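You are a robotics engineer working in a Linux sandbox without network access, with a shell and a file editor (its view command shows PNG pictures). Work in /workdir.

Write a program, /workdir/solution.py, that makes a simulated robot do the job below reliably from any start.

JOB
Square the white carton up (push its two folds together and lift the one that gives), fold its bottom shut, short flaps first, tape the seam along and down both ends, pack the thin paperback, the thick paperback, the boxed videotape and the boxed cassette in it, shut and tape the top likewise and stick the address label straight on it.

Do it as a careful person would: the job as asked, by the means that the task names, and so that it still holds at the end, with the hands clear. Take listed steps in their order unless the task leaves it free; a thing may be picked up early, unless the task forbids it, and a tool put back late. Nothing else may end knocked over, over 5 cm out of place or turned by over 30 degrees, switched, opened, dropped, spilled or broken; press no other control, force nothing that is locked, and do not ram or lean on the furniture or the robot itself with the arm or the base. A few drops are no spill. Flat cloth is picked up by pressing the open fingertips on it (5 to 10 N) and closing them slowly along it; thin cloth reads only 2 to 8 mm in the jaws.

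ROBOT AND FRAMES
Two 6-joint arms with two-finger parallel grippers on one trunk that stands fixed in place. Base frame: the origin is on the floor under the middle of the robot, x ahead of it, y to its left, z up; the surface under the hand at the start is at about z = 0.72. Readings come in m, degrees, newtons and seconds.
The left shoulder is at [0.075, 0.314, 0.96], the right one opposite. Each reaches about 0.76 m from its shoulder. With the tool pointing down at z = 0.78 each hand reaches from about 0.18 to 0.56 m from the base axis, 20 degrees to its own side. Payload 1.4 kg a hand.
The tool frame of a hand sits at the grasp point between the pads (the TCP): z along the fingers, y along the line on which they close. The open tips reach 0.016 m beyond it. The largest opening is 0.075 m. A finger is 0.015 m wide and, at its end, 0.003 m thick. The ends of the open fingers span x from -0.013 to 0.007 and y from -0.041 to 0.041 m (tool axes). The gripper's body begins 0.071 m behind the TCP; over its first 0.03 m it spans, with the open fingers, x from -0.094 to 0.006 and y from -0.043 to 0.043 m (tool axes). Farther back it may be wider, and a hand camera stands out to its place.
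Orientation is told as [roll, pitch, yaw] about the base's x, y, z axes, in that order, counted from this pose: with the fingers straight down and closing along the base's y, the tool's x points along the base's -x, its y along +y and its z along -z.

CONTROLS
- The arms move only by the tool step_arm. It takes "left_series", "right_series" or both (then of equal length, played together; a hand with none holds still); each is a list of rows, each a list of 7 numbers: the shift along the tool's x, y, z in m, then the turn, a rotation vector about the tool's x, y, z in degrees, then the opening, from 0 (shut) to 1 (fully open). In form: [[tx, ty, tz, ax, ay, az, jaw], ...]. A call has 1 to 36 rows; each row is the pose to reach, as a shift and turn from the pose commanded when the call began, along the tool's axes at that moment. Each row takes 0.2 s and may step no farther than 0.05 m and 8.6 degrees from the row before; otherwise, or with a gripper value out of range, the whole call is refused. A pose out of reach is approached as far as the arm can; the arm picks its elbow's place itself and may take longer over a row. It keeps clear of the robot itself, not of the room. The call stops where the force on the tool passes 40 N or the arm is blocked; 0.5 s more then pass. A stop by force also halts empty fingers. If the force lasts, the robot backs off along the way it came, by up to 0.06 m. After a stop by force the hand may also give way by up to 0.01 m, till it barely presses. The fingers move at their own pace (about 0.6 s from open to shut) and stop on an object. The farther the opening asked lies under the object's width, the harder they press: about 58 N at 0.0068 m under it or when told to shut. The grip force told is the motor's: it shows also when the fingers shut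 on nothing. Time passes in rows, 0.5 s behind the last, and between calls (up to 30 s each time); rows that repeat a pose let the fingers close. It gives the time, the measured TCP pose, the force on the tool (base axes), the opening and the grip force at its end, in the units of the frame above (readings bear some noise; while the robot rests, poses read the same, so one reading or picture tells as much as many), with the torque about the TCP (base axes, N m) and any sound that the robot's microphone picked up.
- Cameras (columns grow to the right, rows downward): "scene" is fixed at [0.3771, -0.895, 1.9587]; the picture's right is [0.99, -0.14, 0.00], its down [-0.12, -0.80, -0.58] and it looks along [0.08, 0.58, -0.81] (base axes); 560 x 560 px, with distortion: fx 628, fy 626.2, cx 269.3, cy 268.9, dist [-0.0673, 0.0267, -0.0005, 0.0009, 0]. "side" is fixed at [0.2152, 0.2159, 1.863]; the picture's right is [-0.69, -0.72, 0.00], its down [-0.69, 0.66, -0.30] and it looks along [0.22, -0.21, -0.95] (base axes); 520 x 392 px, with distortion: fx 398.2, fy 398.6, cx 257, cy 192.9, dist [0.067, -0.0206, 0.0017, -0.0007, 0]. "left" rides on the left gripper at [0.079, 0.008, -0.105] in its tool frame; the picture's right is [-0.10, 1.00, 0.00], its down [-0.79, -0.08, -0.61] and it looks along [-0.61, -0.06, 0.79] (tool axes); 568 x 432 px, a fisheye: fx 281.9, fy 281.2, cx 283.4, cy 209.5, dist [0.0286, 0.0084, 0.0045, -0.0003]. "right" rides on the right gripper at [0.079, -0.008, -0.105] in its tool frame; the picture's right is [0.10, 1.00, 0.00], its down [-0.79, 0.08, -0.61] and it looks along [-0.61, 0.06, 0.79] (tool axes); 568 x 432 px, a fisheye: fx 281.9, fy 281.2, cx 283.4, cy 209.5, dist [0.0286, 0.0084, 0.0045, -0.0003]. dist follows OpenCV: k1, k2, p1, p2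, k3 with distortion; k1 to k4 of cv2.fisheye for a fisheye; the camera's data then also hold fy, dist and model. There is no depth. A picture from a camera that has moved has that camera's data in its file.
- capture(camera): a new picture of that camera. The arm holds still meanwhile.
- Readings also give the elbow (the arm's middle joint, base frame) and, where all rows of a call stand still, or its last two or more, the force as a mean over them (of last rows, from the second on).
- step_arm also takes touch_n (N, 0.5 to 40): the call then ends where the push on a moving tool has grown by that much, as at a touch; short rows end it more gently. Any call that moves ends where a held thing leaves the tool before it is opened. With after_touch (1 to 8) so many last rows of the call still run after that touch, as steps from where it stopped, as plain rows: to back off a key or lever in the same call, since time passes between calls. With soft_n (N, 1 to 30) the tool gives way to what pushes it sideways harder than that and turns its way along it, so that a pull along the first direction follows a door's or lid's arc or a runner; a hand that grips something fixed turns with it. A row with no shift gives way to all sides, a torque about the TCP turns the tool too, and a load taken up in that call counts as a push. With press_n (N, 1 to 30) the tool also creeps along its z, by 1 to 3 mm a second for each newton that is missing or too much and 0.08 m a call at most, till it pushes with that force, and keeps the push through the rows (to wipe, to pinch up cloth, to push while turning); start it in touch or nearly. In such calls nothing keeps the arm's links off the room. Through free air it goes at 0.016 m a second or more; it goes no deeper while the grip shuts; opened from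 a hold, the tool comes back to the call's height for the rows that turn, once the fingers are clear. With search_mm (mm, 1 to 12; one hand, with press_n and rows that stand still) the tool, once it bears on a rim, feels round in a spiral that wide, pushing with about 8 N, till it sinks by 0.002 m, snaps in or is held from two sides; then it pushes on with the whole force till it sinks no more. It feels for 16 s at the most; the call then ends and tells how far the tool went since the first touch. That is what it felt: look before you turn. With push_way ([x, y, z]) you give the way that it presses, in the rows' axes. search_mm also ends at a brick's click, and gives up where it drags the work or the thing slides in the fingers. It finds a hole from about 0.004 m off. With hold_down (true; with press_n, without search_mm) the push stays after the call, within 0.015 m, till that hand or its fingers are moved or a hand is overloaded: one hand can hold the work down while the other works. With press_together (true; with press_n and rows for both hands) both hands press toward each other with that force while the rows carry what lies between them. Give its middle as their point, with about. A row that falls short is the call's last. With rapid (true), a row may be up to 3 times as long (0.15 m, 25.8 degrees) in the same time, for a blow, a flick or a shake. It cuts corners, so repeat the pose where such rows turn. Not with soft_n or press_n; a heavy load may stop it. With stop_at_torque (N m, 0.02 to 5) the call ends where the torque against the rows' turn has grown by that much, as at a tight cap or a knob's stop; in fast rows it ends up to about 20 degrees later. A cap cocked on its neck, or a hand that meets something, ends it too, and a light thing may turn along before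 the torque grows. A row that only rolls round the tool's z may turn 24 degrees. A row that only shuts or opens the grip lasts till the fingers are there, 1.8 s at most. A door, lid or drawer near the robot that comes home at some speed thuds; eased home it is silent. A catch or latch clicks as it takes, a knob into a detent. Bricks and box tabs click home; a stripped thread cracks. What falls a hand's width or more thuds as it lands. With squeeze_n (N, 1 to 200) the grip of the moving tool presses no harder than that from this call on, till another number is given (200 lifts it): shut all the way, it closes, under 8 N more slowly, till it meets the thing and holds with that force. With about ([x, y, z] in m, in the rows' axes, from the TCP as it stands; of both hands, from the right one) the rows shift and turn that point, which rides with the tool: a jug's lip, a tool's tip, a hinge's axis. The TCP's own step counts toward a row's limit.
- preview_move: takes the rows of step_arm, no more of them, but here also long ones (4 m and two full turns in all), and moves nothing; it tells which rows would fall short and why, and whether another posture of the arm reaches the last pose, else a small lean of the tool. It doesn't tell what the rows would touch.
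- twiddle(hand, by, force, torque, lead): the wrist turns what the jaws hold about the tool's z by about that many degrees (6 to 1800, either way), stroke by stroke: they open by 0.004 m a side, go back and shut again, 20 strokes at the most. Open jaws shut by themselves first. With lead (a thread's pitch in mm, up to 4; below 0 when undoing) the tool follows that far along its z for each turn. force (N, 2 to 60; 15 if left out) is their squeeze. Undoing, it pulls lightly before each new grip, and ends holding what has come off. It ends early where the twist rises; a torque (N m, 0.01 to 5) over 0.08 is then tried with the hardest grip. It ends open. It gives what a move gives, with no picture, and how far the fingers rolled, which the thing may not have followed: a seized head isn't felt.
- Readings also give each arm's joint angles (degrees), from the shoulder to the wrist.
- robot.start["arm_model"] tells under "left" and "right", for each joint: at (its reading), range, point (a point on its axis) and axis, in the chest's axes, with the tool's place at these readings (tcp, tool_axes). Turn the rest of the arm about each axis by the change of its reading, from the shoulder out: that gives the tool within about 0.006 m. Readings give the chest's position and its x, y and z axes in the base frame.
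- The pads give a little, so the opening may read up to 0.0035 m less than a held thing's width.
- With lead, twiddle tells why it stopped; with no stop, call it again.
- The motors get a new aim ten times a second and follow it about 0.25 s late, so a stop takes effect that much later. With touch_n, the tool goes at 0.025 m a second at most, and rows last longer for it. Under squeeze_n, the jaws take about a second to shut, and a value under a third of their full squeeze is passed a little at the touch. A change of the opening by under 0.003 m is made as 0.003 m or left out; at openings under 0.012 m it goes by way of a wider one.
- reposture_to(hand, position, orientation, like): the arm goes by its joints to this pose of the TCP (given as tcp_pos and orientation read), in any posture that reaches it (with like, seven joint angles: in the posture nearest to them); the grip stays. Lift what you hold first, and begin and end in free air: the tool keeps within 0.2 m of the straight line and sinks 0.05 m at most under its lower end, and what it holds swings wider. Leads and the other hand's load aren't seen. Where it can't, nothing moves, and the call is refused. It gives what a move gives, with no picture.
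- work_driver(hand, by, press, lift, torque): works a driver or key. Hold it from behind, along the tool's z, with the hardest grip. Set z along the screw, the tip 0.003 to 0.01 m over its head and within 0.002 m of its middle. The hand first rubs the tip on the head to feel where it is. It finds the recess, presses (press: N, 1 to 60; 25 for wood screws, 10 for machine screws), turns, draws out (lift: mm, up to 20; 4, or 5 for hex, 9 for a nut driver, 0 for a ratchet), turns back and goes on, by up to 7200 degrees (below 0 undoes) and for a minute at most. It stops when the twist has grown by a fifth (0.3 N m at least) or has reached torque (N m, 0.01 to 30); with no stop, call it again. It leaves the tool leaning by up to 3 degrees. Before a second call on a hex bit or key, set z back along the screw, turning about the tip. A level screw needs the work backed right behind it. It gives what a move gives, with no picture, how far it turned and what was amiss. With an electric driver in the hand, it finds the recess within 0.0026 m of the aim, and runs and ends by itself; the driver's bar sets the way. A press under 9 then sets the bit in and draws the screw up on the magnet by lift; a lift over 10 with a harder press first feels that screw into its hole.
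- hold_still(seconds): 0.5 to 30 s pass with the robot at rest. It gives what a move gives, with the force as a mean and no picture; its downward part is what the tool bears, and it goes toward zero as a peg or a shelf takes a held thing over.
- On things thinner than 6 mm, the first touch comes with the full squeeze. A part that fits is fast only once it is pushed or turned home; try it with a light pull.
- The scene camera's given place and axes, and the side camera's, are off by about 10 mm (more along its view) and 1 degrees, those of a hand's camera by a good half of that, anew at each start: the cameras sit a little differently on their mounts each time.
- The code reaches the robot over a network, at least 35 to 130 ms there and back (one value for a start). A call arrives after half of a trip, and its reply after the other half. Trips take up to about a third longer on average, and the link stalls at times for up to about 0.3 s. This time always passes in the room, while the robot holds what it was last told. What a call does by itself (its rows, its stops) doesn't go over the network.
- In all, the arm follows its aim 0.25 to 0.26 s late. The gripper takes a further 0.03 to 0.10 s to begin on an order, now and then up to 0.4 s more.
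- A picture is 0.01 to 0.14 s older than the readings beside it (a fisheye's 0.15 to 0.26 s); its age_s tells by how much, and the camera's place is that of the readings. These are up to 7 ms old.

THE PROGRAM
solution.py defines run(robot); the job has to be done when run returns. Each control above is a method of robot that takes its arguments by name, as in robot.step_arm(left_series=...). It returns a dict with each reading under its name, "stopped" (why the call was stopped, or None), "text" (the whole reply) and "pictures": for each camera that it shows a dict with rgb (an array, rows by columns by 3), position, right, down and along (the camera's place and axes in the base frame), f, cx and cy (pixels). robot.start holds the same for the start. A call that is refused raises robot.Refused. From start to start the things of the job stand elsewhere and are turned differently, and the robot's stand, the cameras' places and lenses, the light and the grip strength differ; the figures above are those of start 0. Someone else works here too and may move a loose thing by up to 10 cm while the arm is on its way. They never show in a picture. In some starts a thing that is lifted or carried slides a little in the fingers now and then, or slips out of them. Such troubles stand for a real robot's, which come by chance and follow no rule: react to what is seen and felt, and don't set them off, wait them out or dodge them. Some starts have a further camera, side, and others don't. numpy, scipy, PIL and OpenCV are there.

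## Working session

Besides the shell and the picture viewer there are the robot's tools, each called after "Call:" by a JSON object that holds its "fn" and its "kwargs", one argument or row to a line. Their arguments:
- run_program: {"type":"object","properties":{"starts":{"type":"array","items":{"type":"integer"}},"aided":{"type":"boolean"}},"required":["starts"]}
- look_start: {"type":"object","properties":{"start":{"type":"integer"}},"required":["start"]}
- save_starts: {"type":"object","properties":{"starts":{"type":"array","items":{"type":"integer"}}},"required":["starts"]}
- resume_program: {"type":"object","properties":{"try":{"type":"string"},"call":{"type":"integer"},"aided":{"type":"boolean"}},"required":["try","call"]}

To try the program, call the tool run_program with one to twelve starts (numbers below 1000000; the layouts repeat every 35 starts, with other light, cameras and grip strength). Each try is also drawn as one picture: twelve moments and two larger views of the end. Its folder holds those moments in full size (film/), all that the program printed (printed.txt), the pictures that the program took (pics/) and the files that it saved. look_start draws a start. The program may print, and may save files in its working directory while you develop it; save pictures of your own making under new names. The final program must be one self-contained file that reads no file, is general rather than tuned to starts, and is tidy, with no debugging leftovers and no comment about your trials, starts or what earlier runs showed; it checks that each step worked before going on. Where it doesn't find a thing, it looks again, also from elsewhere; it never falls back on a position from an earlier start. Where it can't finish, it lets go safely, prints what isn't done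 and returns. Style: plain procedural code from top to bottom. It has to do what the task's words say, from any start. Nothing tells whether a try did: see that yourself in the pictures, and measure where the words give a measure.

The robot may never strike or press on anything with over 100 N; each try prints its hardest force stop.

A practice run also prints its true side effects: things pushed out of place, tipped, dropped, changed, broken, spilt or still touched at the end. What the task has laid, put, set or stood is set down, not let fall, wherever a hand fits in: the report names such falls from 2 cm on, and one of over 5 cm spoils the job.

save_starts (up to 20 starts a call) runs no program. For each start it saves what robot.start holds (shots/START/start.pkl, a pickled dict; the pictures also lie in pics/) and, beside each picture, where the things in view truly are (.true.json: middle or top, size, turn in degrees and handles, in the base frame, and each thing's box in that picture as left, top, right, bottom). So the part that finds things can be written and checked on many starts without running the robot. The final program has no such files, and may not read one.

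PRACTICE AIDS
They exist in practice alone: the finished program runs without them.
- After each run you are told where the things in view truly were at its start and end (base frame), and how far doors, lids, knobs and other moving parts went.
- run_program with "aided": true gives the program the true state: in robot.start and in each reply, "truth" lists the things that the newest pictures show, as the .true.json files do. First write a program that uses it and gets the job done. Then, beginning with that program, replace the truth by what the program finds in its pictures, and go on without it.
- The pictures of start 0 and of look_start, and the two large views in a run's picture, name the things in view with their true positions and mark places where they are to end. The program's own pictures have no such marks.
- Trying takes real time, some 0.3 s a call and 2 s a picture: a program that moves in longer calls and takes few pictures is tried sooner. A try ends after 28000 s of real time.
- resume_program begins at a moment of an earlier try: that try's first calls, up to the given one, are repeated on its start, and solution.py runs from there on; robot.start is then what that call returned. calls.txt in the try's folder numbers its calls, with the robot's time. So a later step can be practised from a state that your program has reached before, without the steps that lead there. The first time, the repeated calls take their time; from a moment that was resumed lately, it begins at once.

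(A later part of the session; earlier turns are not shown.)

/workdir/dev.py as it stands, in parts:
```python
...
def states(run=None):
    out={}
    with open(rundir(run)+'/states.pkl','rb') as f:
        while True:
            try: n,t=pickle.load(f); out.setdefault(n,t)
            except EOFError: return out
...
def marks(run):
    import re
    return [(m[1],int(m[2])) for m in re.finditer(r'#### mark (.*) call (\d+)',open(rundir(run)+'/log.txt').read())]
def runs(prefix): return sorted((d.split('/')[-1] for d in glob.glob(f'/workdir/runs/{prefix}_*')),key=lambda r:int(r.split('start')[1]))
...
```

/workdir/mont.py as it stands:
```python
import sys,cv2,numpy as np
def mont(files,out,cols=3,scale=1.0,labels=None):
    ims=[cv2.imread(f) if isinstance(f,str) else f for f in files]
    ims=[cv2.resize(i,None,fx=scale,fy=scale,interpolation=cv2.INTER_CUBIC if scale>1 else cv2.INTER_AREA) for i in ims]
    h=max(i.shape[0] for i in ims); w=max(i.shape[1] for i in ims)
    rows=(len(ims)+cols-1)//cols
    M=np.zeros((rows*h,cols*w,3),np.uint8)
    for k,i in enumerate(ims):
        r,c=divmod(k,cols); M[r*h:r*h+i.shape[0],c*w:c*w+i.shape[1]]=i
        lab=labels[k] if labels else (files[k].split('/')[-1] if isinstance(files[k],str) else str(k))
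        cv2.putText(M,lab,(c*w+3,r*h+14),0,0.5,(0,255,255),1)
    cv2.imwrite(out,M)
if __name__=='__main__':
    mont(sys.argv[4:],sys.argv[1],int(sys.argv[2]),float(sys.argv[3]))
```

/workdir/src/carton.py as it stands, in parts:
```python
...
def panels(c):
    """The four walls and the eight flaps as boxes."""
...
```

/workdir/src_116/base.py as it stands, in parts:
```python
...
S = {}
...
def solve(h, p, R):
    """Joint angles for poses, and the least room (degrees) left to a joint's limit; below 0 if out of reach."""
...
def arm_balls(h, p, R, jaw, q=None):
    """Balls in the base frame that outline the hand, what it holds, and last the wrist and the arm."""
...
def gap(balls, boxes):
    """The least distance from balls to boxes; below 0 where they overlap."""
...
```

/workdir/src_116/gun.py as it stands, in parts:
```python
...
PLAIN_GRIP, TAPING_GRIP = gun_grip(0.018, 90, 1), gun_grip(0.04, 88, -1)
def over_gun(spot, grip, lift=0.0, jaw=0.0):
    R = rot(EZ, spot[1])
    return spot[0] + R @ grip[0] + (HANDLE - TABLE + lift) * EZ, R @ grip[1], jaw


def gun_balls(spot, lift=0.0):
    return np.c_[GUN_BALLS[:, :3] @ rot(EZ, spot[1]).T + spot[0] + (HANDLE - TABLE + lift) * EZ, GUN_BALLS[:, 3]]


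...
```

View /workdir/v/a.png

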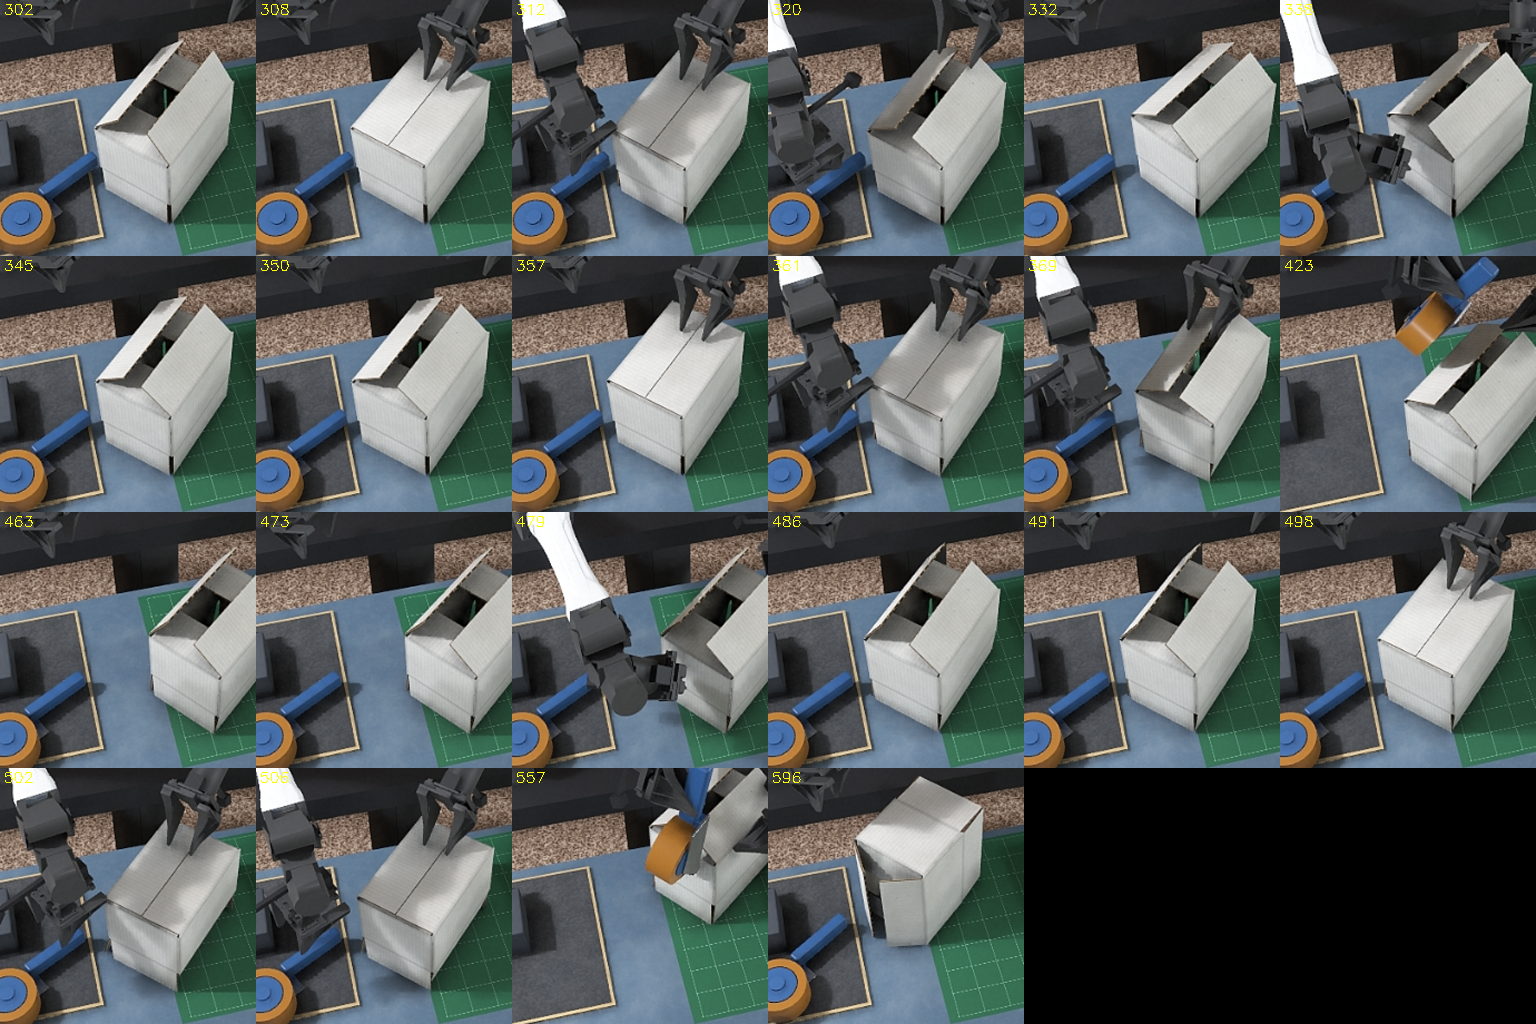

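```bash
cd /workdir && cat src/things.py | sed -n 1,36p; sed -n '/^def find_things/,$p' src/things.py; cat > exp/park2.py <<'P'
exec(open('/workdir/dev.py').read())
out=[]
def log(*a): out.append(a)
R=[r for p in ('106','110','116') for r in runs(p)]+['119_start107']
def hand_gap(spot,c): return min(gap(arm_balls('right',*over_gun(spot,TAPING_GRIP,z,0.64)),panels(c)) for z in (0,0.07))
for run in R[int(sys.argv[1])::2]:
    st=states(run); ms=[n for name,n in marks(run) if name=='held']
    if not ms: continue
    S.update(st[ms[0]]); c=S['carton']; pk=S['parking']
    print(run[:12],int(run.split('start')[1])%35,'board',np.round(S['board'][0][:2],2),round(S['board'][1]),'park',np.round(pk[0][:2],3),round(pk[1]),'carton',np.round(c['at'][:2],3),f"hand gap {hand_gap(pk,c):.3f} gun gap {gap(gun_balls(pk),panels(c)):.3f} joint room {min(solve('right',*over_gun(pk,g,0)[:2])[1] for g in (PLAIN_GRIP,TAPING_GRIP)):.0f}",flush=True)
P
(python3 exp/park2.py 0 > /tmp/c0 2>&1 & python3 exp/park2.py 1 > /tmp/c1 2>&1; wait); cat /tmp/c0 /tmp/c1 | sort -k2 -n
```

```text
# ---------------------------------------------------------------- the things on the table

BOARD = [(0.728, "warm", 1.0, oblong(0, 0, 0.34, 0.27)), (0.728, "warm", -1.0, oblong(0, 0, 0.326, 0.256))]
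PLATE = [(RACK_FLOOR, "warm", 1.5, oblong(0, 0, 0.2, 0.205))]
RACK = PLATE + [spine(name, item["slot"]) for name, item in ITEMS.items()]
HANDLE = 0.757


def standing(spot, parts):
    """Boxes (x, y, length, width, top) that stand on the table round a spot (place, turn)."""
    R = rot(EZ, spot[1])
    return [box(spot[0] + R @ vec(x, y, (top - TABLE) / 2), (length, width, top - TABLE), R) for x, y, length, width, top in parts]


def put(name, spot):
    """Notes where a thing stands, and the room that it takes."""
    S[name] = spot[:2]
    if name in ITEMS:
        length, width, height = ITEMS[name]["size"]
        parts = [(0, 0, length, width, RACK_FLOOR + height)]
    else:
        parts = {"gun": [(0, 0, 0.124, 0.025, 0.77), (0.06, 0, 0.025, 0.07, 0.786), (0.129, 0.027, 0.106, 0.06, 0.786),
                         (0.129, 0.027, 0.06, 0.106, 0.786), (0.205, -0.018, 0.085, 0.06, 0.786)],
                 "label": [(0.026, 0, 0.12, 0.118, 0.803)], "board": [(0, 0, 0.34, 0.27, 0.728)],
                 "rack": [(0, 0, 0.205, 0.2, 0.75)]}[name]
    S["room"][name] = standing(spot, parts)
    if name == "label":
        S["room"][name].append(box(spot[0] + 0.082 * EZ, (0.114, 0.076, 0.004), rot(EZ, spot[1])))


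def beside(spot, x, y, z=0.0):
    return spot[0] + rot(EZ, spot[1]) @ vec(x, y, z)


def find_things():
    for _ in range(2):
        cams = survey()
        if calibrate(cams):
            break
    put_carton(lying(*spot_of("flat carton", cams, (0.5, 0.05), 0.3), 2))
    colour_casts(cams)
    table_limits(cams)
    put("board", spot_of("board", cams, (0.47, -0.36), 0.2, 0, 45, ["right"]))
    put("gun", spot_of("gun", cams, S["board"][0], 0.2, hands=["right"]))
    put("label", spot_of("label", cams, S["board"][0], 0.2, S["board"][1], 90, ["right"]))
    put_rack(spot_of("rack", cams, (0.5, 0.35), 0.28, hands=["left"]))
106_start70 0 board [ 0.45 -0.41] 6 park [ 0.266 -0.426] 39 carton [ 0.433 -0.046] hand gap 0.169 gun gap 0.097 joint room 7
106_start71 1 board [ 0.48 -0.39] 17 park [ 0.282 -0.447] 50 carton [ 0.431 -0.051] hand gap 0.175 gun gap 0.082 joint room 27
106_start72 2 board [ 0.41 -0.32] 0 park [ 0.465 -0.265] -65 carton [ 0.427 -0.036] hand gap 0.030 gun gap 0.034 joint room 5
119_start107 2 board [ 0.41 -0.33] 0 park [ 0.454 -0.253] -64 carton [ 0.432 -0.041] hand gap 0.005 gun gap 0.025 joint room 5
106_start73 3 board [ 0.47 -0.48] 6 park [ 0.269 -0.503] 41 carton [ 0.431 -0.047] hand gap 0.231 gun gap 0.167 joint room 25
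106_start74 4 board [ 0.46 -0.4 ] -2 park [ 0.265 -0.409] 45 carton [ 0.446 -0.057] hand gap 0.153 gun gap 0.053 joint room 13
106_start75 5 board [ 0.41 -0.34] 0 park [ 0.469 -0.267] -65 carton [ 0.44  -0.054] hand gap 0.009 gun gap 0.020 joint room 8
106_start76 6 board [ 0.43 -0.29] 12 park [ 0.253 -0.349] 63 carton [0.435 0.005] hand gap 0.159 gun gap 0.052 joint room 21
110_start77 7 board [ 0.52 -0.38] 3 park [ 0.313 -0.407] 43 carton [ 0.448 -0.055] hand gap 0.126 gun gap 0.060 joint room 11
110_start78 8 board [ 0.45 -0.33] -2 park [ 0.266 -0.344] 55 carton [ 0.44  -0.011] hand gap 0.134 gun gap 0.026 joint room 8
110_start79 9 board [ 0.52 -0.37] 0 park [ 0.319 -0.39 ] 49 carton [ 0.447 -0.073] hand gap 0.088 gun gap 0.007 joint room 6
110_start80 10 board [ 0.44 -0.39] 1 park [ 0.259 -0.409] 52 carton [ 0.44  -0.046] hand gap 0.166 gun gap 0.055 joint room 23
110_start81 11 board [ 0.49 -0.37] 7 park [ 0.281 -0.397] 45 carton [ 0.442 -0.04 ] hand gap 0.136 gun gap 0.054 joint room 9
110_start82 12 board [ 0.5  -0.38] 0 park [ 0.301 -0.391] 45 carton [ 0.437 -0.047] hand gap 0.122 gun gap 0.044 joint room 9
110_start83 13 board [ 0.47 -0.3 ] 2 park [ 0.532 -0.233] -73 carton [ 0.418 -0.027] hand gap 0.039 gun gap 0.062 joint room 24
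110_start84 14 board [ 0.49 -0.38] 3 park [ 0.294 -0.402] 48 carton [ 0.443 -0.051] hand gap 0.130 gun gap 0.037 joint room 12
110_start85 15 board [ 0.45 -0.34] -2 park [ 0.506 -0.273] -63 carton [ 0.434 -0.045] hand gap 0.039 gun gap 0.046 joint room 7
110_start86 16 board [ 0.48 -0.43] 9 park [ 0.28  -0.458] 42 carton [ 0.438 -0.044] hand gap 0.196 gun gap 0.122 joint room 15
110_start87 17 board [ 0.43 -0.36] 2 park [ 0.476 -0.266] -62 carton [ 0.445 -0.051] hand gap 0.010 gun gap 0.021 joint room 7
110_start88 18 board [ 0.53 -0.43] 2 park [ 0.32  -0.442] 37 carton [ 0.458 -0.064] hand gap 0.159 gun gap 0.106 joint room 6
116_start89 19 board [ 0.45 -0.48] 0 park [ 0.251 -0.481] 39 carton [ 0.438 -0.064] hand gap 0.217 gun gap 0.137 joint room 22
116_start90 20 board [ 0.46 -0.39] 0 park [ 0.267 -0.394] 40 carton [ 0.457 -0.027] hand gap 0.169 gun gap 0.080 joint room 7
116_start91 21 board [ 0.49 -0.33] 5 park [ 0.286 -0.366] 50 carton [ 0.422 -0.045] hand gap 0.097 gun gap -0.000 joint room 7
116_start92 22 board [ 0.47 -0.38] 2 park [ 0.267 -0.394] 47 carton [ 0.449 -0.029] hand gap 0.154 gun gap 0.058 joint room 10
116_start93 23 board [ 0.45 -0.46] -2 park [ 0.263 -0.447] 31 carton [ 0.439 -0.046] hand gap 0.199 gun gap 0.144 joint room 6
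116_start94 24 board [ 0.52 -0.33] 3 park [ 0.327 -0.361] 52 carton [ 0.443 -0.024] hand gap 0.092 gun gap 0.028 joint room 6
116_start95 25 board [ 0.4  -0.44] 6 park [ 0.44 -0.33] -72 carton [ 0.429 -0.051] hand gap 0.072 gun gap 0.090 joint room 6
116_start96 26 board [ 0.46 -0.38] 2 park [ 0.267 -0.402] 49 carton [ 0.437 -0.051] hand gap 0.144 gun gap 0.040 joint room 17
116_start97 27 board [ 0.53 -0.35] 10 park [ 0.337 -0.384] 49 carton [ 0.427 -0.049] hand gap 0.091 gun gap 0.041 joint room 6
116_start98 28 board [ 0.52 -0.35] 6 park [ 0.318 -0.384] 50 carton [ 0.447 -0.02 ] hand gap 0.127 gun gap 0.049 joint room 9
116_start99 29 board [ 0.47 -0.34] 0 park [ 0.533 -0.252] -70 carton [ 0.438 -0.048] hand gap 0.025 gun gap 0.039 joint room 18
116_start100 30 board [ 0.51 -0.5 ] -4 park [ 0.308 -0.49 ] 33 carton [ 0.435 -0.041] hand gap 0.228 gun gap 0.173 joint room 11
106_start66 31 board [ 0.49 -0.34] 11 park [ 0.296 -0.383] 50 carton [ 0.441 -0.047] hand gap 0.117 gun gap 0.018 joint room 7
106_start67 32 board [ 0.45 -0.38] 0 park [ 0.261 -0.389] 46 carton [ 0.438 -0.032] hand gap 0.147 gun gap 0.050 joint room 11
106_start68 33 board [ 0.52 -0.37] 0 park [ 0.318 -0.386] 46 carton [ 0.445 -0.046] hand gap 0.110 gun gap 0.041 joint room 6
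106_start69 34 board [ 0.46 -0.44] 4 park [ 0.268 -0.443] 39 carton [ 0.441 -0.039] hand gap 0.193 gun gap 0.118 joint room 9
```

```bash
cd /workdir && cat src/ORDER && wc -l src/*.py && cat src/main.py && cat src/fold.py
```

```text
base
move
cam
calib
see
carton
things
square
stand
fold
gun
tape
turn
pack
label
   213 src/base.py
    95 src/calib.py
    75 src/cam.py
   129 src/carton.py
   219 src/dbg.py
   180 src/fold.py
   163 src/gun.py
    88 src/label.py
    48 src/main.py
   266 src/move.py
   243 src/pack.py
    94 src/see.py
   270 src/square.py
   127 src/stand.py
   160 src/tape.py
   142 src/things.py
    72 src/turn.py
  2584 total


# ---------------------------------------------------------------- the job

def shut_and_tape(end, depth):
    return [(f"crease the near {end} flap", crease_near_flap), (f"fold the short {end} flaps", lambda: fold_three_flaps(depth)),
            (f"fold the long {end} flaps", crease_last_flap), (f"tape the {end}", tape_seam)]


STEPS = [("find the things", find_things), ("square the carton up", square_up), ("stand the carton bottom up", stand_up),
         *shut_and_tape("bottom", 0.024), ("lay the carton down", lay_down), ("stand the carton on its bottom", stand_up),
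         *[(f"pack the {name}", pack_next) for name in ITEMS], *shut_and_tape("top", 0.012),
         ("put the tape gun back", return_gun), ("stick the label on", stick_label)]


def attempt(step):
    """Does a step, and begins it anew as long as that may help."""
    for tries_left in (3, 2, 1, 0):
        try:
            return step()
        except Again as why:
            log("   AGAIN", why)
            if not tries_left:
                raise
            withdraw()


def give_up():
    """Sets down what the hands hold, and takes them clear."""
    for step in (withdraw, return_item, lambda: "gun's place" in S and return_gun(), lambda: aside(*HANDS)):
        try:
            step()
        except (Trouble, S["robot"].Refused) as why:
            print(f"While letting go: {why}.")


def run(robot):
    begin(robot)
    for k, (name, step) in enumerate(STEPS):
        if skip(k): continue
        try:
            attempt(step)
        except (Trouble, robot.Refused) as why:
            log("   TROUBLE", why)
            print(f"Stopped: {why}. Not done: {', '.join(name for name, _ in STEPS[k:])}.")
            return give_up()
        passed(k, name)
    print("The carton is packed, taped and labelled.")


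# ---------------------------------------------------------------- folding an end shut

def rim_at(d=0.0, m=0.0, z=0.0):
    """A point told from the middle of the carton's upper rim, along and across the seam."""
    c = S["carton"]
    return c["at"] + c["R"] @ vec(d, m, HIGH / 2 + z)


def on_flap(k, angle, up_by, off=0.0, clear=0.0):
    hinge, along, up, out = flap(S["carton"], k, angle)
    return hinge + up_by * up + (off if k in (0, 3) else -off) * along + (CARD + clear) * out


def pinch(k, angle, lean, off, up_by, jaw):
    """The way point at which the fingers straddle a flap, leaning in its plane toward the robot."""
    _, along, up, out = flap(S["carton"], k, angle)
    along = along if k in (0, 3) else -along
    return on_flap(k, angle, up_by, off, -CARD / 2), axes(-cosd(lean) * up - sind(lean) * along, x=cosd(lean) * along - sind(lean) * up), jaw


def tilted(yaw, along, across):
    """Tool axes that lean along and across the seam."""
    R = S["carton"]["R"]
    return axes(-R @ vec(math.tan(math.radians(along)), math.tan(math.radians(across)), 1), x=R @ rot(EZ, yaw) @ EX)


def short_pinch(k, angle, up_by=0.068, jaw=0.0):
    return pinch(k, angle, 32, -0.002, up_by, jaw)


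def take_flap(h, k, ways, squeeze):
    """Pinches a flap; ways gives the way points before it and round it for the flap's angle."""
    for guess in (0, 35, 50, 15, 0):
        before, there = ways(S["carton"]["flaps"][0, k])
        go(**{h: [before, there]}, step=0.02, rest=1)
        settle(times=k % 2, **{h: there})
        go(**{h: (None, None, 0)}, rest=2, squeeze_n=squeeze)
        log("   flap", k, S[h]["width"])
        if 0.001 < S[h]["width"] < 0.012:
            return S["carton"]["flaps"][0, k]
        go(**{h: [there] * 3 + [before]})
        S["carton"]["flaps"][0, k] = guess
        watch(*HANDS)
    raise Trouble("a flap is not gripped")


def crease_short(k):
    """The right hand bends a short flap in till it stays aslant, and keeps hold of it."""
    def ways(angle):
        return short_pinch(k, angle, 0.125, 0.6), short_pinch(k, angle, jaw=0.6)
    approach(right=ways(S["carton"]["flaps"][0, k])[0])
    angle = take_flap("right", k, ways, 40)
    go(right=[short_pinch(k, a) for a in (10, 20, 30, 40) if a > angle] + [short_pinch(k, 50)], rest=10)
    go(right=[short_pinch(k, a) for a in (37, 24)], rest=1)
    S["carton"]["flaps"][0, k] = 24


def crease_near_flap():
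    bring(WORK)
    crease_short(0)
    go(right=[short_pinch(0, 24, jaw=0.3), short_pinch(0, 24, jaw=0.6), short_pinch(0, 24, 0.125, 0.6)])


def fold_short_flaps(depth):
    """Ends with the right hand's open fingertips holding both short flaps down by this depth."""
    crease_short(2)
    watch("left"); check("creased 2")

    def push(angle, force, clear=0.0):
        way = finger(on_flap(0, angle, np.interp(angle, (30, 60, 100), (0.06, 0.056, 0.048)), 0, clear),
                     tilted(0, np.interp(angle, (30, 95), (42, 55)), 0), 0)
        return leaning("left", way, -force * flap(S["carton"], 0, angle)[3])

    def bear(force):
        return leaning("left", finger(on_flap(0, 106, 0.044), tilted(0, 74, 0), 0), -force * EZ, rim_at(0.105))
    travel("left", push(20, 0, 0.025))
    go(left=[push(*step) for step in ((25, 0), (40, 2), (55, 3.5), (70, 4.5), (85, 5.5), (100, 6))] + [bear(6), moved(bear(13), -0.004 * EZ)], step=0.012)
    watch(flaps=(100, 0, 24, 0)); check("bear", ["left"])

    def press(angle, lean, force, off=0.0, jaw=0.6):
        R, out = short_pinch(2, lean)[1], flap(S["carton"], 2, angle)[3]
        return leaning("right", finger(on_flap(2, angle, 0.056, off, 0.0023), R, jaw, np.sign(R[:, 1] @ flap(S["carton"], 2, lean)[3])), -force * out)
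    go(right=[press(26, 24, 0, 0, jaw) for jaw in (0.2, 0.4, 0.6)] + [press(*step) for step in (
        (40, 24, 2), (55, 20, 3.5), (70, 14, 5, 0.005), (85, 7, 5, 0.01), (100, 0, 5, 0.012), (120, 0, 5, 0.012))], step=0.012, rest=15)
    watch(flaps=(100, 0, 110, 0)); check("pressed", ["right"])
    go(right=[plug(-0.006, 0.6, -0.035), plug(-0.006, 0.8, -0.018), plug(-0.006, 1, -0.003), plug(-0.006, 1, -0.002, 0.025)], step=0.008)
    watch(); check("slid", ["right"])
    for _ in range(4):
        lack = (rim_at(-0.001) - finger_now("right")) @ S["carton"]["R"][:, 0]
        if abs(lack) > 0.03:
            S["carton"]["flaps"][0] = 50, 0, 35, 0
            raise Again("the fingertips don't lie on both short flaps")
        if abs(lack) > 0.002:
            go(right=(S["right"]["aim"][0] + np.clip(0.7 * lack, -0.004, 0.004) * S["carton"]["R"][:, 0],), step=0.003)
    go(right=moved(S["right"]["aim"] + (1,), (0.006 - depth) * EZ))
    go(left=[moved(bear(0), 0.02 * EZ), finger(rim_at(0.1, 0, 0.04), tilted(0, 55, 0), 0), finger(rim_at(0.16, 0, 0.05), tilted(0, 55, 0), 0)])
    watch(); check("plugged", ["right"])


def plug(z, jaw=1.0, d=0.0, m=0.018):
    return finger(rim_at(d, m, z), tilted(90, 0, 22), jaw)


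def crease_long(k, plugged=False):
    """Bends a long flap over the short ones till it stays aslant; a right hand that holds these down draws out meanwhile."""
    lean = next((lean for lean in (76, 73, 70) if solve("left", *pinch(k, 78, lean, 0.104, 0.058, 0)[:2])[1] > 0), 67)

    def way(angle, jaw=0.0, off=0.104):
        return pinch(k, angle, lean, off, 0.058, jaw)

    def bend(*angles, look=False):
        """Bends the flap on. Where it meets a short flap, it wedges the fingers apart or shoves the carton, and is let go."""
        reply = go(left=[way(a) for a in angles], rest=1)
        log("   bent", angles[-1], S["left"]["width"], S["left"]["force"])
        if reply["stopped"] or S["left"]["width"] > 0.0038 or look and not watch(flaps=(100, 0, 100, angles[-1])):
            go(left=[way(15), way(0), way(0, 0.5), way(0, 0.5), way(0, 0.5, 0.17)])
            S["carton"]["flaps"][0, [0, 2, k]] = 50, 50, 0
            raise Again("a short flap has sprung up")
    if not plugged:
        approach(left=way(S["carton"]["flaps"][0, k], 0.5, 0.17))
    angle = take_flap("left", k, lambda a: (way(a, 0.5, 0.17), way(a, 0.5)), 200)
    if plugged:
        try:
            bend(10, 20, look=True)
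            bend(30, 40, 54)
        finally:
            go(right=[plug(0), plug(0.03, 0.5, 0, 0.024), plug(0.1, 0, 0, 0.048)])
        aside("right")
        angle = 54
    bend(*[a for a in (10, 20, 30, 40, 54, 62, 70) if a > angle], 78)
    log("   lean", lean); snap(); check("78", ["left"])
    note(S["robot"].hold_still(seconds=15))
    go(left=[way(a) for a in (66, 55, 44)] + [way(44, 0.4)] * 2 + [way(44, 0.4, 0.175)])
    S["carton"]["flaps"][0, [0, 2, k]] = 88, 88, 40
    put_carton(S["carton"])


def fold_three_flaps(depth):
    bring(WORK, 0.03, 7); check("creased 0")
    fold_short_flaps(depth)
    crease_long(3, True)


def crease_last_flap():
    bring(TAPING, 0.04, 10, room_to_tape)
    S["carton"]["flaps"][0, 1] = 0
    crease_long(1)


def crease_long_flaps():
    """Creases the long flaps till both lean in so far that one open hand spans the gap."""
    for least in (34, 33, 31, 29):
        bring(TAPING, 0.04, 10, room_to_tape); check("creased")
        k = min((1, 3), key=lambda k: S["carton"]["flaps"][0, k])
        if S["carton"]["flaps"][0, k] > least:
            return
        crease_long(k)
    raise Trouble("a long flap doesn't stay bent")


def hold_shut():
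    crease_long_flaps()
    approach(left=on_both(44, 0 * EZ, 0.055, 0.15))
    go(left=on_both(44, 0 * EZ, 0.055))
    reach_to("left", on_both(44, 0 * EZ, 0.02), 1)
    go(left=[on_both(angle, -force * EZ) for angle, force in ((44, 0), (55, 4), (66, 9), (78, 14), (90, 18))], step=0.012)
    watch("right", flaps=(90, 88, 90, 88)); check("held", ["left"])
    _, across, height = (finger_now("left") - rim_at()) @ S["carton"]["R"]
    if abs(across) > 0.006 or height > 0.012:
        go(left=[on_both(44, 0 * EZ), on_both(44, 0 * EZ, 0.055)])
        S["carton"]["flaps"][0, 1::2] = 40
        raise Again("the long flaps are not both held down")


def on_both(angle, force, above=0.0, d=0.05):
    """The left hand with a fingertip on each long flap."""
    jaw = min(1.0, (0.0768 - 0.053 * sind(angle)) / 0.04)
    return leaning("left", finger(rim_at(d, 0, 0.053 * cosd(angle) + 0.003 + above), tilted(0, 60, 0), jaw), force)
```

```bash
cd /workdir && cat src/gun.py && cat src/tape.py
```

```text
# ---------------------------------------------------------------- handling the tape gun

ROLL, ROLLER = vec(0.13, 0.027, 0.0235), vec(0.234, -0.033, 0.002)
GUN_BALLS = np.vstack([line((-0.05, 0, 0), (0.05, 0, 0), 6, 0.014), line((0.16, -0.02, 0), (0.228, -0.022, 0), 4, 0.025)]
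                      + [[0.129 + 0.025 * cosd(a), 0.027 + 0.025 * sind(a), 0, 0.029] for a in range(0, 360, 45)])


def gun_grip(x, slope, side):
    """A hand's pose in the gun's frame; side is -1 where the hand's camera is over the tape roll."""
    return vec(x, 0, -0.004), axes((cosd(slope), 0, -sind(slope)), y=side * EY)


PLAIN_GRIP, TAPING_GRIP = gun_grip(0.018, 90, 1), gun_grip(0.04, 88, -1)


def over_gun(spot, grip, lift=0.0, jaw=0.0):
    R = rot(EZ, spot[1])
    return spot[0] + R @ grip[0] + (HANDLE - TABLE + lift) * EZ, R @ grip[1], jaw


def gun_balls(spot, lift=0.0):
    return np.c_[GUN_BALLS[:, :3] @ rot(EZ, spot[1]).T + spot[0] + (HANDLE - TABLE + lift) * EZ, GUN_BALLS[:, 3]]


def parking():
    """A place on the board where the gun lies turned so far that the hand can also take it the other way round."""
    board, things = S["board"], obstacles("table", "gun", "board")

    def spot(x):
        return beside(board, x[0], x[1]), board[1] + x[2]

    def merit(x):
        rests = vec((0.1, 0.02), (0.15, 0.02)) @ rot(EZ, x[2])[:2, :2].T + x[:2]
        ways = [over_gun(spot(x), grip, lift, 0.6) for grip in (PLAIN_GRIP, TAPING_GRIP) for lift in (0, 0.06)]
        return min(gap(gun_balls(spot(x)), things), ease("right", ways, "table", "gun", "board"), (vec(0.165, 0.13) - np.abs(rests)).min(),
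                   0.02 if x[2] > 0 else 0.015)
    starts = [(x, y, yaw) for x, y in ((-0.19, -0.03), (-0.19, 0.0), (-0.17, 0.02)) for yaw in (35, 50, 65, 80)]
    starts += [(x, y, yaw) for x, y in ((0, 0.1), (0.04, 0.1), (-0.04, 0.12)) for yaw in (-50, -65, -80)]
    x, room = search(merit, starts, (0.015, 0.015, 6), 200)
    log("   parking", x, room)
    return spot(x)


def gun_load(at, R):
    return np.c_[(GUN_BALLS[:, :3] - at) @ R, GUN_BALLS[:, 3]]


def hold_gun(at, R):
    """Notes the hand's pose in the frame of the gun that it holds."""
    S["grip"] = at, R
    S["right"].update(load=[gun_load(at, R)], weight=(4.5, (vec(0.11, 0.01, 0) - at) @ R))


def see_gun():
    """Notes how far the gun has slid and tipped in the fingers, by the edges of its tape roll in the hand's camera."""
    cam, hand, (at, R) = unmasked(look("right")), S["right"], S["grip"]
    warm = np.clip(cv2.GaussianBlur(paint(cam, "warm"), (0, 0), 1.5), 0, 0.7)
    rings = ROLL + vec(0.0392, 0.0368, 0.0548, 0.0572)[:, None, None] * np.array([(cosd(a), sind(a), 0) for a in range(100, 261, 4)])

    def merit(x):
        values, seen = sample(cam, warm, project(cam, hand["p"] + (rings - at - (x[0], x[1], 0)) @ rot(EY, x[2]) @ R @ hand["R"].T))
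        return ((values[::2] - values[1::2]) * (seen[::2] & seen[1::2])).mean()
    x, contrast = search(merit, [(x / 1000, 0, pitch) for x in range(-24, 9, 2) for pitch in range(-24, 7, 2)], (0.001, 0.001, 0.7), 200)
    log("   see gun", np.round(x * (1000, 1000, 1), 1), contrast, hand["width"])
    if contrast > 0.2:
        hold_gun(at + x[0] * EX, rot(EY, x[2]) @ R)


def room_at_gun(spot, grip):
    return ease("right", [over_gun(spot, grip, lift, 0.64) for lift in (0, 0.04)], "table", "board", "gun")


def drag_gun(shift):
    """Slides the gun with the fingertips pressed on the middle of its tape roll."""
    hub, R = beside(S["gun"], *ROLL[:2], 0.786 - TABLE), rot(EZ, S["gun"][1]) @ rot(EY, -15) @ DOWN
    travel("right", finger(hub + 0.03 * EZ, R, 0))
    reach_to("right", finger(hub + 0.008 * EZ, R, 0))
    go(right=[leaning("right", finger(hub + part * shift, R, 0), 8 * part * unit(shift) - 12 * EZ) for part in (0, 0.3, 1)], step=0.008, rest=1)
    show("dragged", ["right"])
    go(right=[(S["right"]["p"], R), (S["right"]["p"] + 0.05 * EZ,)])
    put("gun", (S["gun"][0] + shift, S["gun"][1]))


def take_gun(grip):
    """Grips the gun's handle, and notes how the gun lies in the hand."""
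    hand = S["right"]
    for _ in range(6):
        old = S["gun"]
        travel("right", over_gun(old, grip, 0.1, 1.0), rest=1)
        put("gun", spot_of("gun", pictures("right"), old[0], 0.12, old[1], 40, ["right"]))
        at, yaw = spot = S["gun"]
        log("   room at gun", room_at_gun(spot, grip))
        if grip is TAPING_GRIP and room_at_gun(spot, grip) < 0:
            raise Again("the tape gun lies the wrong way")
        if np.linalg.norm(at - old[0]) > 0.02 or abs(wrapped(yaw - old[1])) > 8:
            continue
        if room_at_gun(spot, grip) < 0:
            drag_gun(max((rot(EZ, a) @ vec(0.03, 0, 0) for a in range(0, 360, 30)), key=lambda shift: room_at_gun((at + shift, yaw), grip)))
            continue
        for lift in (0.04, 0.0):
            reach_to("right", over_gun(spot, grip, lift, 0.64))
        go(right=(None, None, 0), rest=2, squeeze_n=200)
        x, _, z = (hand["p"] - at - (HANDLE - TABLE) * EZ) @ rot(EZ, yaw)
        if 0.016 < hand["width"] < 0.028 and z < 0.006:
            hold_gun(vec(x, 0, z), axes((hand["R"][:, 2] @ rot(EZ, yaw)) * vec(1, 0, 1), y=grip[1][:, 1]))
            S.setdefault("gun's place", spot)
            del S["room"]["gun"]
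            tg("taken")
            return
        let_go("right", 0.6, 0.08 * EZ)
    raise Trouble("the tape gun is not gripped")


def lay_gun(spot):
    go(right=[over_gun(spot, S["grip"], 0.025), over_gun(spot, S["grip"], -0.002)], step=0.008, rest=1)
    let_go("right", 0.6, 0.1 * EZ)
    put("gun", spot)


def park_held_gun():
    see_gun()
    travel("right", over_gun(S["parking"], S["grip"], 0.07), rest=1)
    see_gun()
    lay_gun(S["parking"])


def shift_gun(to):
    """Carries the gun from where it lies to another place on the board."""
    take_gun(PLAIN_GRIP)
    at, yaw = S["gun"]
    spots = [(at + t * (to[0] - at), yaw + t * wrapped(to[1] - yaw)) for t in np.linspace(0, 1, 7)]
    lift = max((0.025, 0.09), key=lambda z: min(ease("right", [over_gun(spot, S["grip"], z) for spot in spots[1:-1]], "table", "board"), 0.008))
    go(right=[over_gun(spot, S["grip"], lift) for spot in spots], step=0.02)
    snap("right"); tg("carried %g" % lift)
    lay_gun(to)


def recover_gun():
    """Lays the gun down if it is still held, or looks for it below the hand from which it has slipped."""
    if S["right"]["load"]:
        park_held_gun()
    if "gun" not in S["room"]:
        hand, (at, R) = S["right"], S["grip"]
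        R = hand["R"] @ R.T
        below = (hand["p"] - R @ at) * vec(1, 1, 0) + TABLE * EZ
        put("gun", spot_of("gun", pictures() + [view("right", below)], below, 0.25, hands=["right"]))


def park_gun():
    recover_gun()
    if "parking" not in S:
        S["parking"] = parking()
    if room_at_gun(S["gun"], TAPING_GRIP) < 0.003:
        shift_gun(S["parking"])


def return_gun():
    recover_gun()
    at, yaw = S["gun's place"]
    if np.linalg.norm(S["gun"][0] - at) > 0.015 or abs(wrapped(S["gun"][1] - yaw)) > 8:
        shift_gun((at, yaw))


# ---------------------------------------------------------------- taping

ON_WALL, ON_TOP = LONG / 2 + CARD + 0.012, CARD + 0.012


def gun_way(d, z, slant, grip=None):
    """The way point that puts the roller's middle at a point by the rim; the handle leans by slant along the seam."""
    (seam, _, up), grip = S["carton"]["R"].T, grip or S["grip"]
    x, y = -up * cosd(slant) - seam * sind(slant), -seam * cosd(slant) + up * sind(slant)
    R = np.column_stack([x, y, np.cross(x, y)])
    return rim_at(d, 0, z) + R @ (grip[0] - ROLLER), R @ grip[1], 0.0


def roller_now():
    hand, c = S["right"], S["carton"]
    return (hand["p"] + hand["R"] @ S["grip"][1].T @ (ROLLER - S["grip"][0]) - rim_at()) @ c["R"]


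def roll(*steps, hold=(), step=0.008):
    """Leads the roller through steps (d, z, slant, push along the seam, push upward), and tells what was heard.
    What the roller then lacks is added to later steps, unless that would lessen their push."""
    R, ways = S["carton"]["R"], []
    for d, z, slant, along, up in steps:
        push = vec(along, 0, up)
        ways.append(leaning("right", moved(gun_way(d, z, slant), R @ (S["trim"] * (S["trim"] * push >= 0))), R @ push, rim_at(d, 0, z)))
    reply = go(right=ways, left=list(hold) or S["hold"], step=step, turn=6, rest=1)
    S["hold"] = (S["hold"], *hold)[-1]
    see_gun()
    if reply["stopped"]:
        S["trim"] = 0.5 * S["trim"]
    else:
        lack = (vec(d, 0, z) - roller_now()) * (along == 0, 1, up == 0)
        S["trim"] = np.clip(S["trim"] + np.clip(0.7 * lack, -0.008, 0.008), -0.02, 0.02)
    report(steps[-1])
    return reply["text"].partition("heard:")[2]


def side_hold(force, above=0.0, jaw=0.0):
    """The left hand bearing on the far long flap, clear of the gun's track."""
    R = axes(S["carton"]["R"] @ rot(EZ, 150) @ vec(sind(68), 0, -cosd(68)), x=-EZ) @ rot(EZ, -79)
    return leaning("left", finger(rim_at(0.085, -0.062, CARD + above), R, jaw), force)


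def room_to_tape(c):
    """The least room that the right arm with the gun would have by a carton, in its joints and to the left arm."""
    kept, S["carton"] = S["carton"], c
    hold, gun, least = arm_balls("left", *side_hold(-14 * EZ)), gun_load(*TAPING_GRIP), 1.0
    for point in ((-0.175, -0.045, -59), (0.14, -0.014, 56), (ON_WALL, -0.055, 56)):
        p, R, _ = gun_way(*point, TAPING_GRIP)
        balls = np.vstack([arm_balls("right", p, R, 0.3), np.c_[p + gun[:, :3] @ R.T, gun[:, 3]]])
        least = min(least, solve("right", p, R)[1] / 700, between(hold, balls))
    S["carton"] = kept
    return least


def fetch_gun():
    """Brings the gun to the carton's far end; if it slides or tips in the fingers on the way, it is laid down and taken anew."""
    def held_well():
        see_gun()
        at, R = S["grip"]
        return abs(at[0] - TAPING_GRIP[0][0]) < 0.013 and np.linalg.norm(rotvec(R @ TAPING_GRIP[1].T)) < 10
    for _ in range(4):
        take_gun(TAPING_GRIP)
        go(right=over_gun(S["gun"], S["grip"], 0.1), step=0.02, rest=1)
        if held_well():
            travel("right", gun_way(-0.175, -0.045, -59), rest=1)
            if held_well():
                return
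        park_held_gun()
    raise Trouble("the tape gun doesn't stay in the fingers")


def tape_far_end():
    seam = S["carton"]["R"][:, 0]
    S["trim"], S["hold"] = np.zeros(3), on_both(90, -18 * EZ)
    roll((-0.145, -0.055, -59, 0, 0))
    for push in (4, 6, 8):
        roll((-ON_WALL, -0.055, -59, 0, 0), (-ON_WALL, -0.055, -59, push, 0), hold=[S["hold"], on_both(90, -18 * EZ + (1 - push) * seam)])
        if "rip" in roll((-ON_WALL, -0.025, -59, push, 0)):
            break
        roll((-ON_WALL - 0.004, -0.025, -59, 0, 0), (-ON_WALL - 0.004, -0.055, -59, 0, 0), hold=[on_both(90, -18 * EZ)])
    roll((-ON_WALL, 0.003, -58, push - 1, 0))
    roll((-0.135, 0.008, -56, 0, 0), (-0.13, 0.03, -40, 0, 0), (-0.102, 0.033, 0, 0, 0), hold=[on_both(90, -18 * EZ)], step=0.015)


def tape_along():
    """Rolls along the seam; half way, the left hand moves from the seam to the side."""
    for d in (-0.1, -0.092, -0.084):
        roll((d, 0.033, 0, 0, 0), (d, ON_TOP, 0, 0, 0), (d, ON_TOP, 0, 0, -5))
        if roller_now()[0] > -0.112:
            break
        roll((-0.125, 0.035, 0, 0, 0))
    for d in (-0.07, -0.03, 0.015):
        roll((d, ON_TOP, 3, 0, -6))
    go(left=[on_both(90, 0 * EZ, 0.01, 0.085), on_both(90, 0 * EZ, 0.035, 0.13)])
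    travel("left", side_hold(0 * EZ, 0.035))
    S["hold"] = side_hold(-14 * EZ)
    go(left=[side_hold(0 * EZ, 0.004), S["hold"]], step=0.012, rest=1)
    watch(); check("hold", ["left"]); mark("hold")
    for d, slant, push in ((0.06, 12, 6), (0.11, 20, 4.5)):
        roll((d, ON_TOP, slant, 0, -push))


def tape_near_end():
    """Rolls down the near end, and tips the gun till its blade cuts the tape."""
    roll((0.112, 0.028, 24, 0, 0), (0.138, 0.022, 42, 0, 0), (0.14, -0.014, 56, 0, 0), step=0.015)
    roll((ON_WALL, -0.014, 56, 0, 0), (ON_WALL, -0.014, 56, -4, 0), hold=[S["hold"], side_hold(-14 * EZ + 2.5 * S["carton"]["R"][:, 0])])
    for z in (-0.035, -0.055):
        roll((ON_WALL, z, 56, -4, 0))
    for slant in (28, 20, 12):
        heard = roll((ON_WALL, -0.055, slant + 16, -3, 0), (ON_WALL, -0.055, slant, -3, 0))
        heard += roll((0.145, -0.055, slant, 0, 0), hold=[side_hold(-14 * EZ)])
        if "snap" in heard:
            break
    roll((0.15, -0.045, 30, 0, 0), (0.145, 0.04, 20, 0, 0), (-0.04, 0.08, 0, 0, 0), step=0.02)
    free = side_hold(0 * EZ, 0.012, 0.1)
    go(left=[side_hold(0 * EZ, 0.004), free, moved(free, 0.03 * (EZ - 2 * free[1][:, 2]))], step=0.015)


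def brown(cams, points, out):
    """The part of some points on a face of the carton, of those in view, at which tape shows; None if they are hidden."""
    shown = seen = np.zeros(len(points), bool)
    across = vec(-0.05, 0, 0.05)[:, None] * S["carton"]["R"][:, 1]
    for cam in cams:
        values, clear = sample(cam, paint(cam, "warm"), project(cam, points[:, None] + across))
        clear = clear.all(1) & (unit(cam["at"] - points[0]) @ out > 0.2)
        shown, seen = shown | clear & (values[:, 1] - values[:, ::2].min(1) > 0.3), seen | clear
    return shown.sum() / seen.sum() if seen.mean() > 0.5 else None


def tape_shows():
    """Whether the pictures show tape along the seam and down both ends; a hand goes to look at an end that is hidden."""
    seam, _, up = S["carton"]["R"].T
    parts = [brown(S["cams"], np.array([rim_at(d, 0, CARD) for d in np.linspace(-0.1, 0.1, 21)]), up)]
    for side, h, sideways in ((-1, "right", 58), (1, "left", 0)):
        points = np.array([rim_at(side * (LONG / 2 + CARD), 0, z) for z in np.linspace(-0.036, -0.008, 8)])
        parts.append(brown(S["cams"], points, side * seam))
        if parts[-1] is None:
            parts[-1] = brown([view(h, points[0], sideways, 0.26)], points, side * seam)
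            aside(h)
    log("   brown", parts)
    return all(part is None or part > 0.7 for part in parts)


def tape_seam():
    """Lays one strip up the far end, along the seam and down the near end."""
    park_gun(); mark("parked")
    hold_shut(); mark("held")
    fetch_gun()
    tape_far_end()
    S["heard"] = ""
    tape_along()
    torn = "snap" in S["heard"]
    tape_near_end()
    park_held_gun()
    locate(); check("off")
    if torn or S["carton"]["flaps"][0, 1::2].min() < 70 or not tape_shows():
        raise Again("the tape doesn't lie along the seam and down both ends")
```

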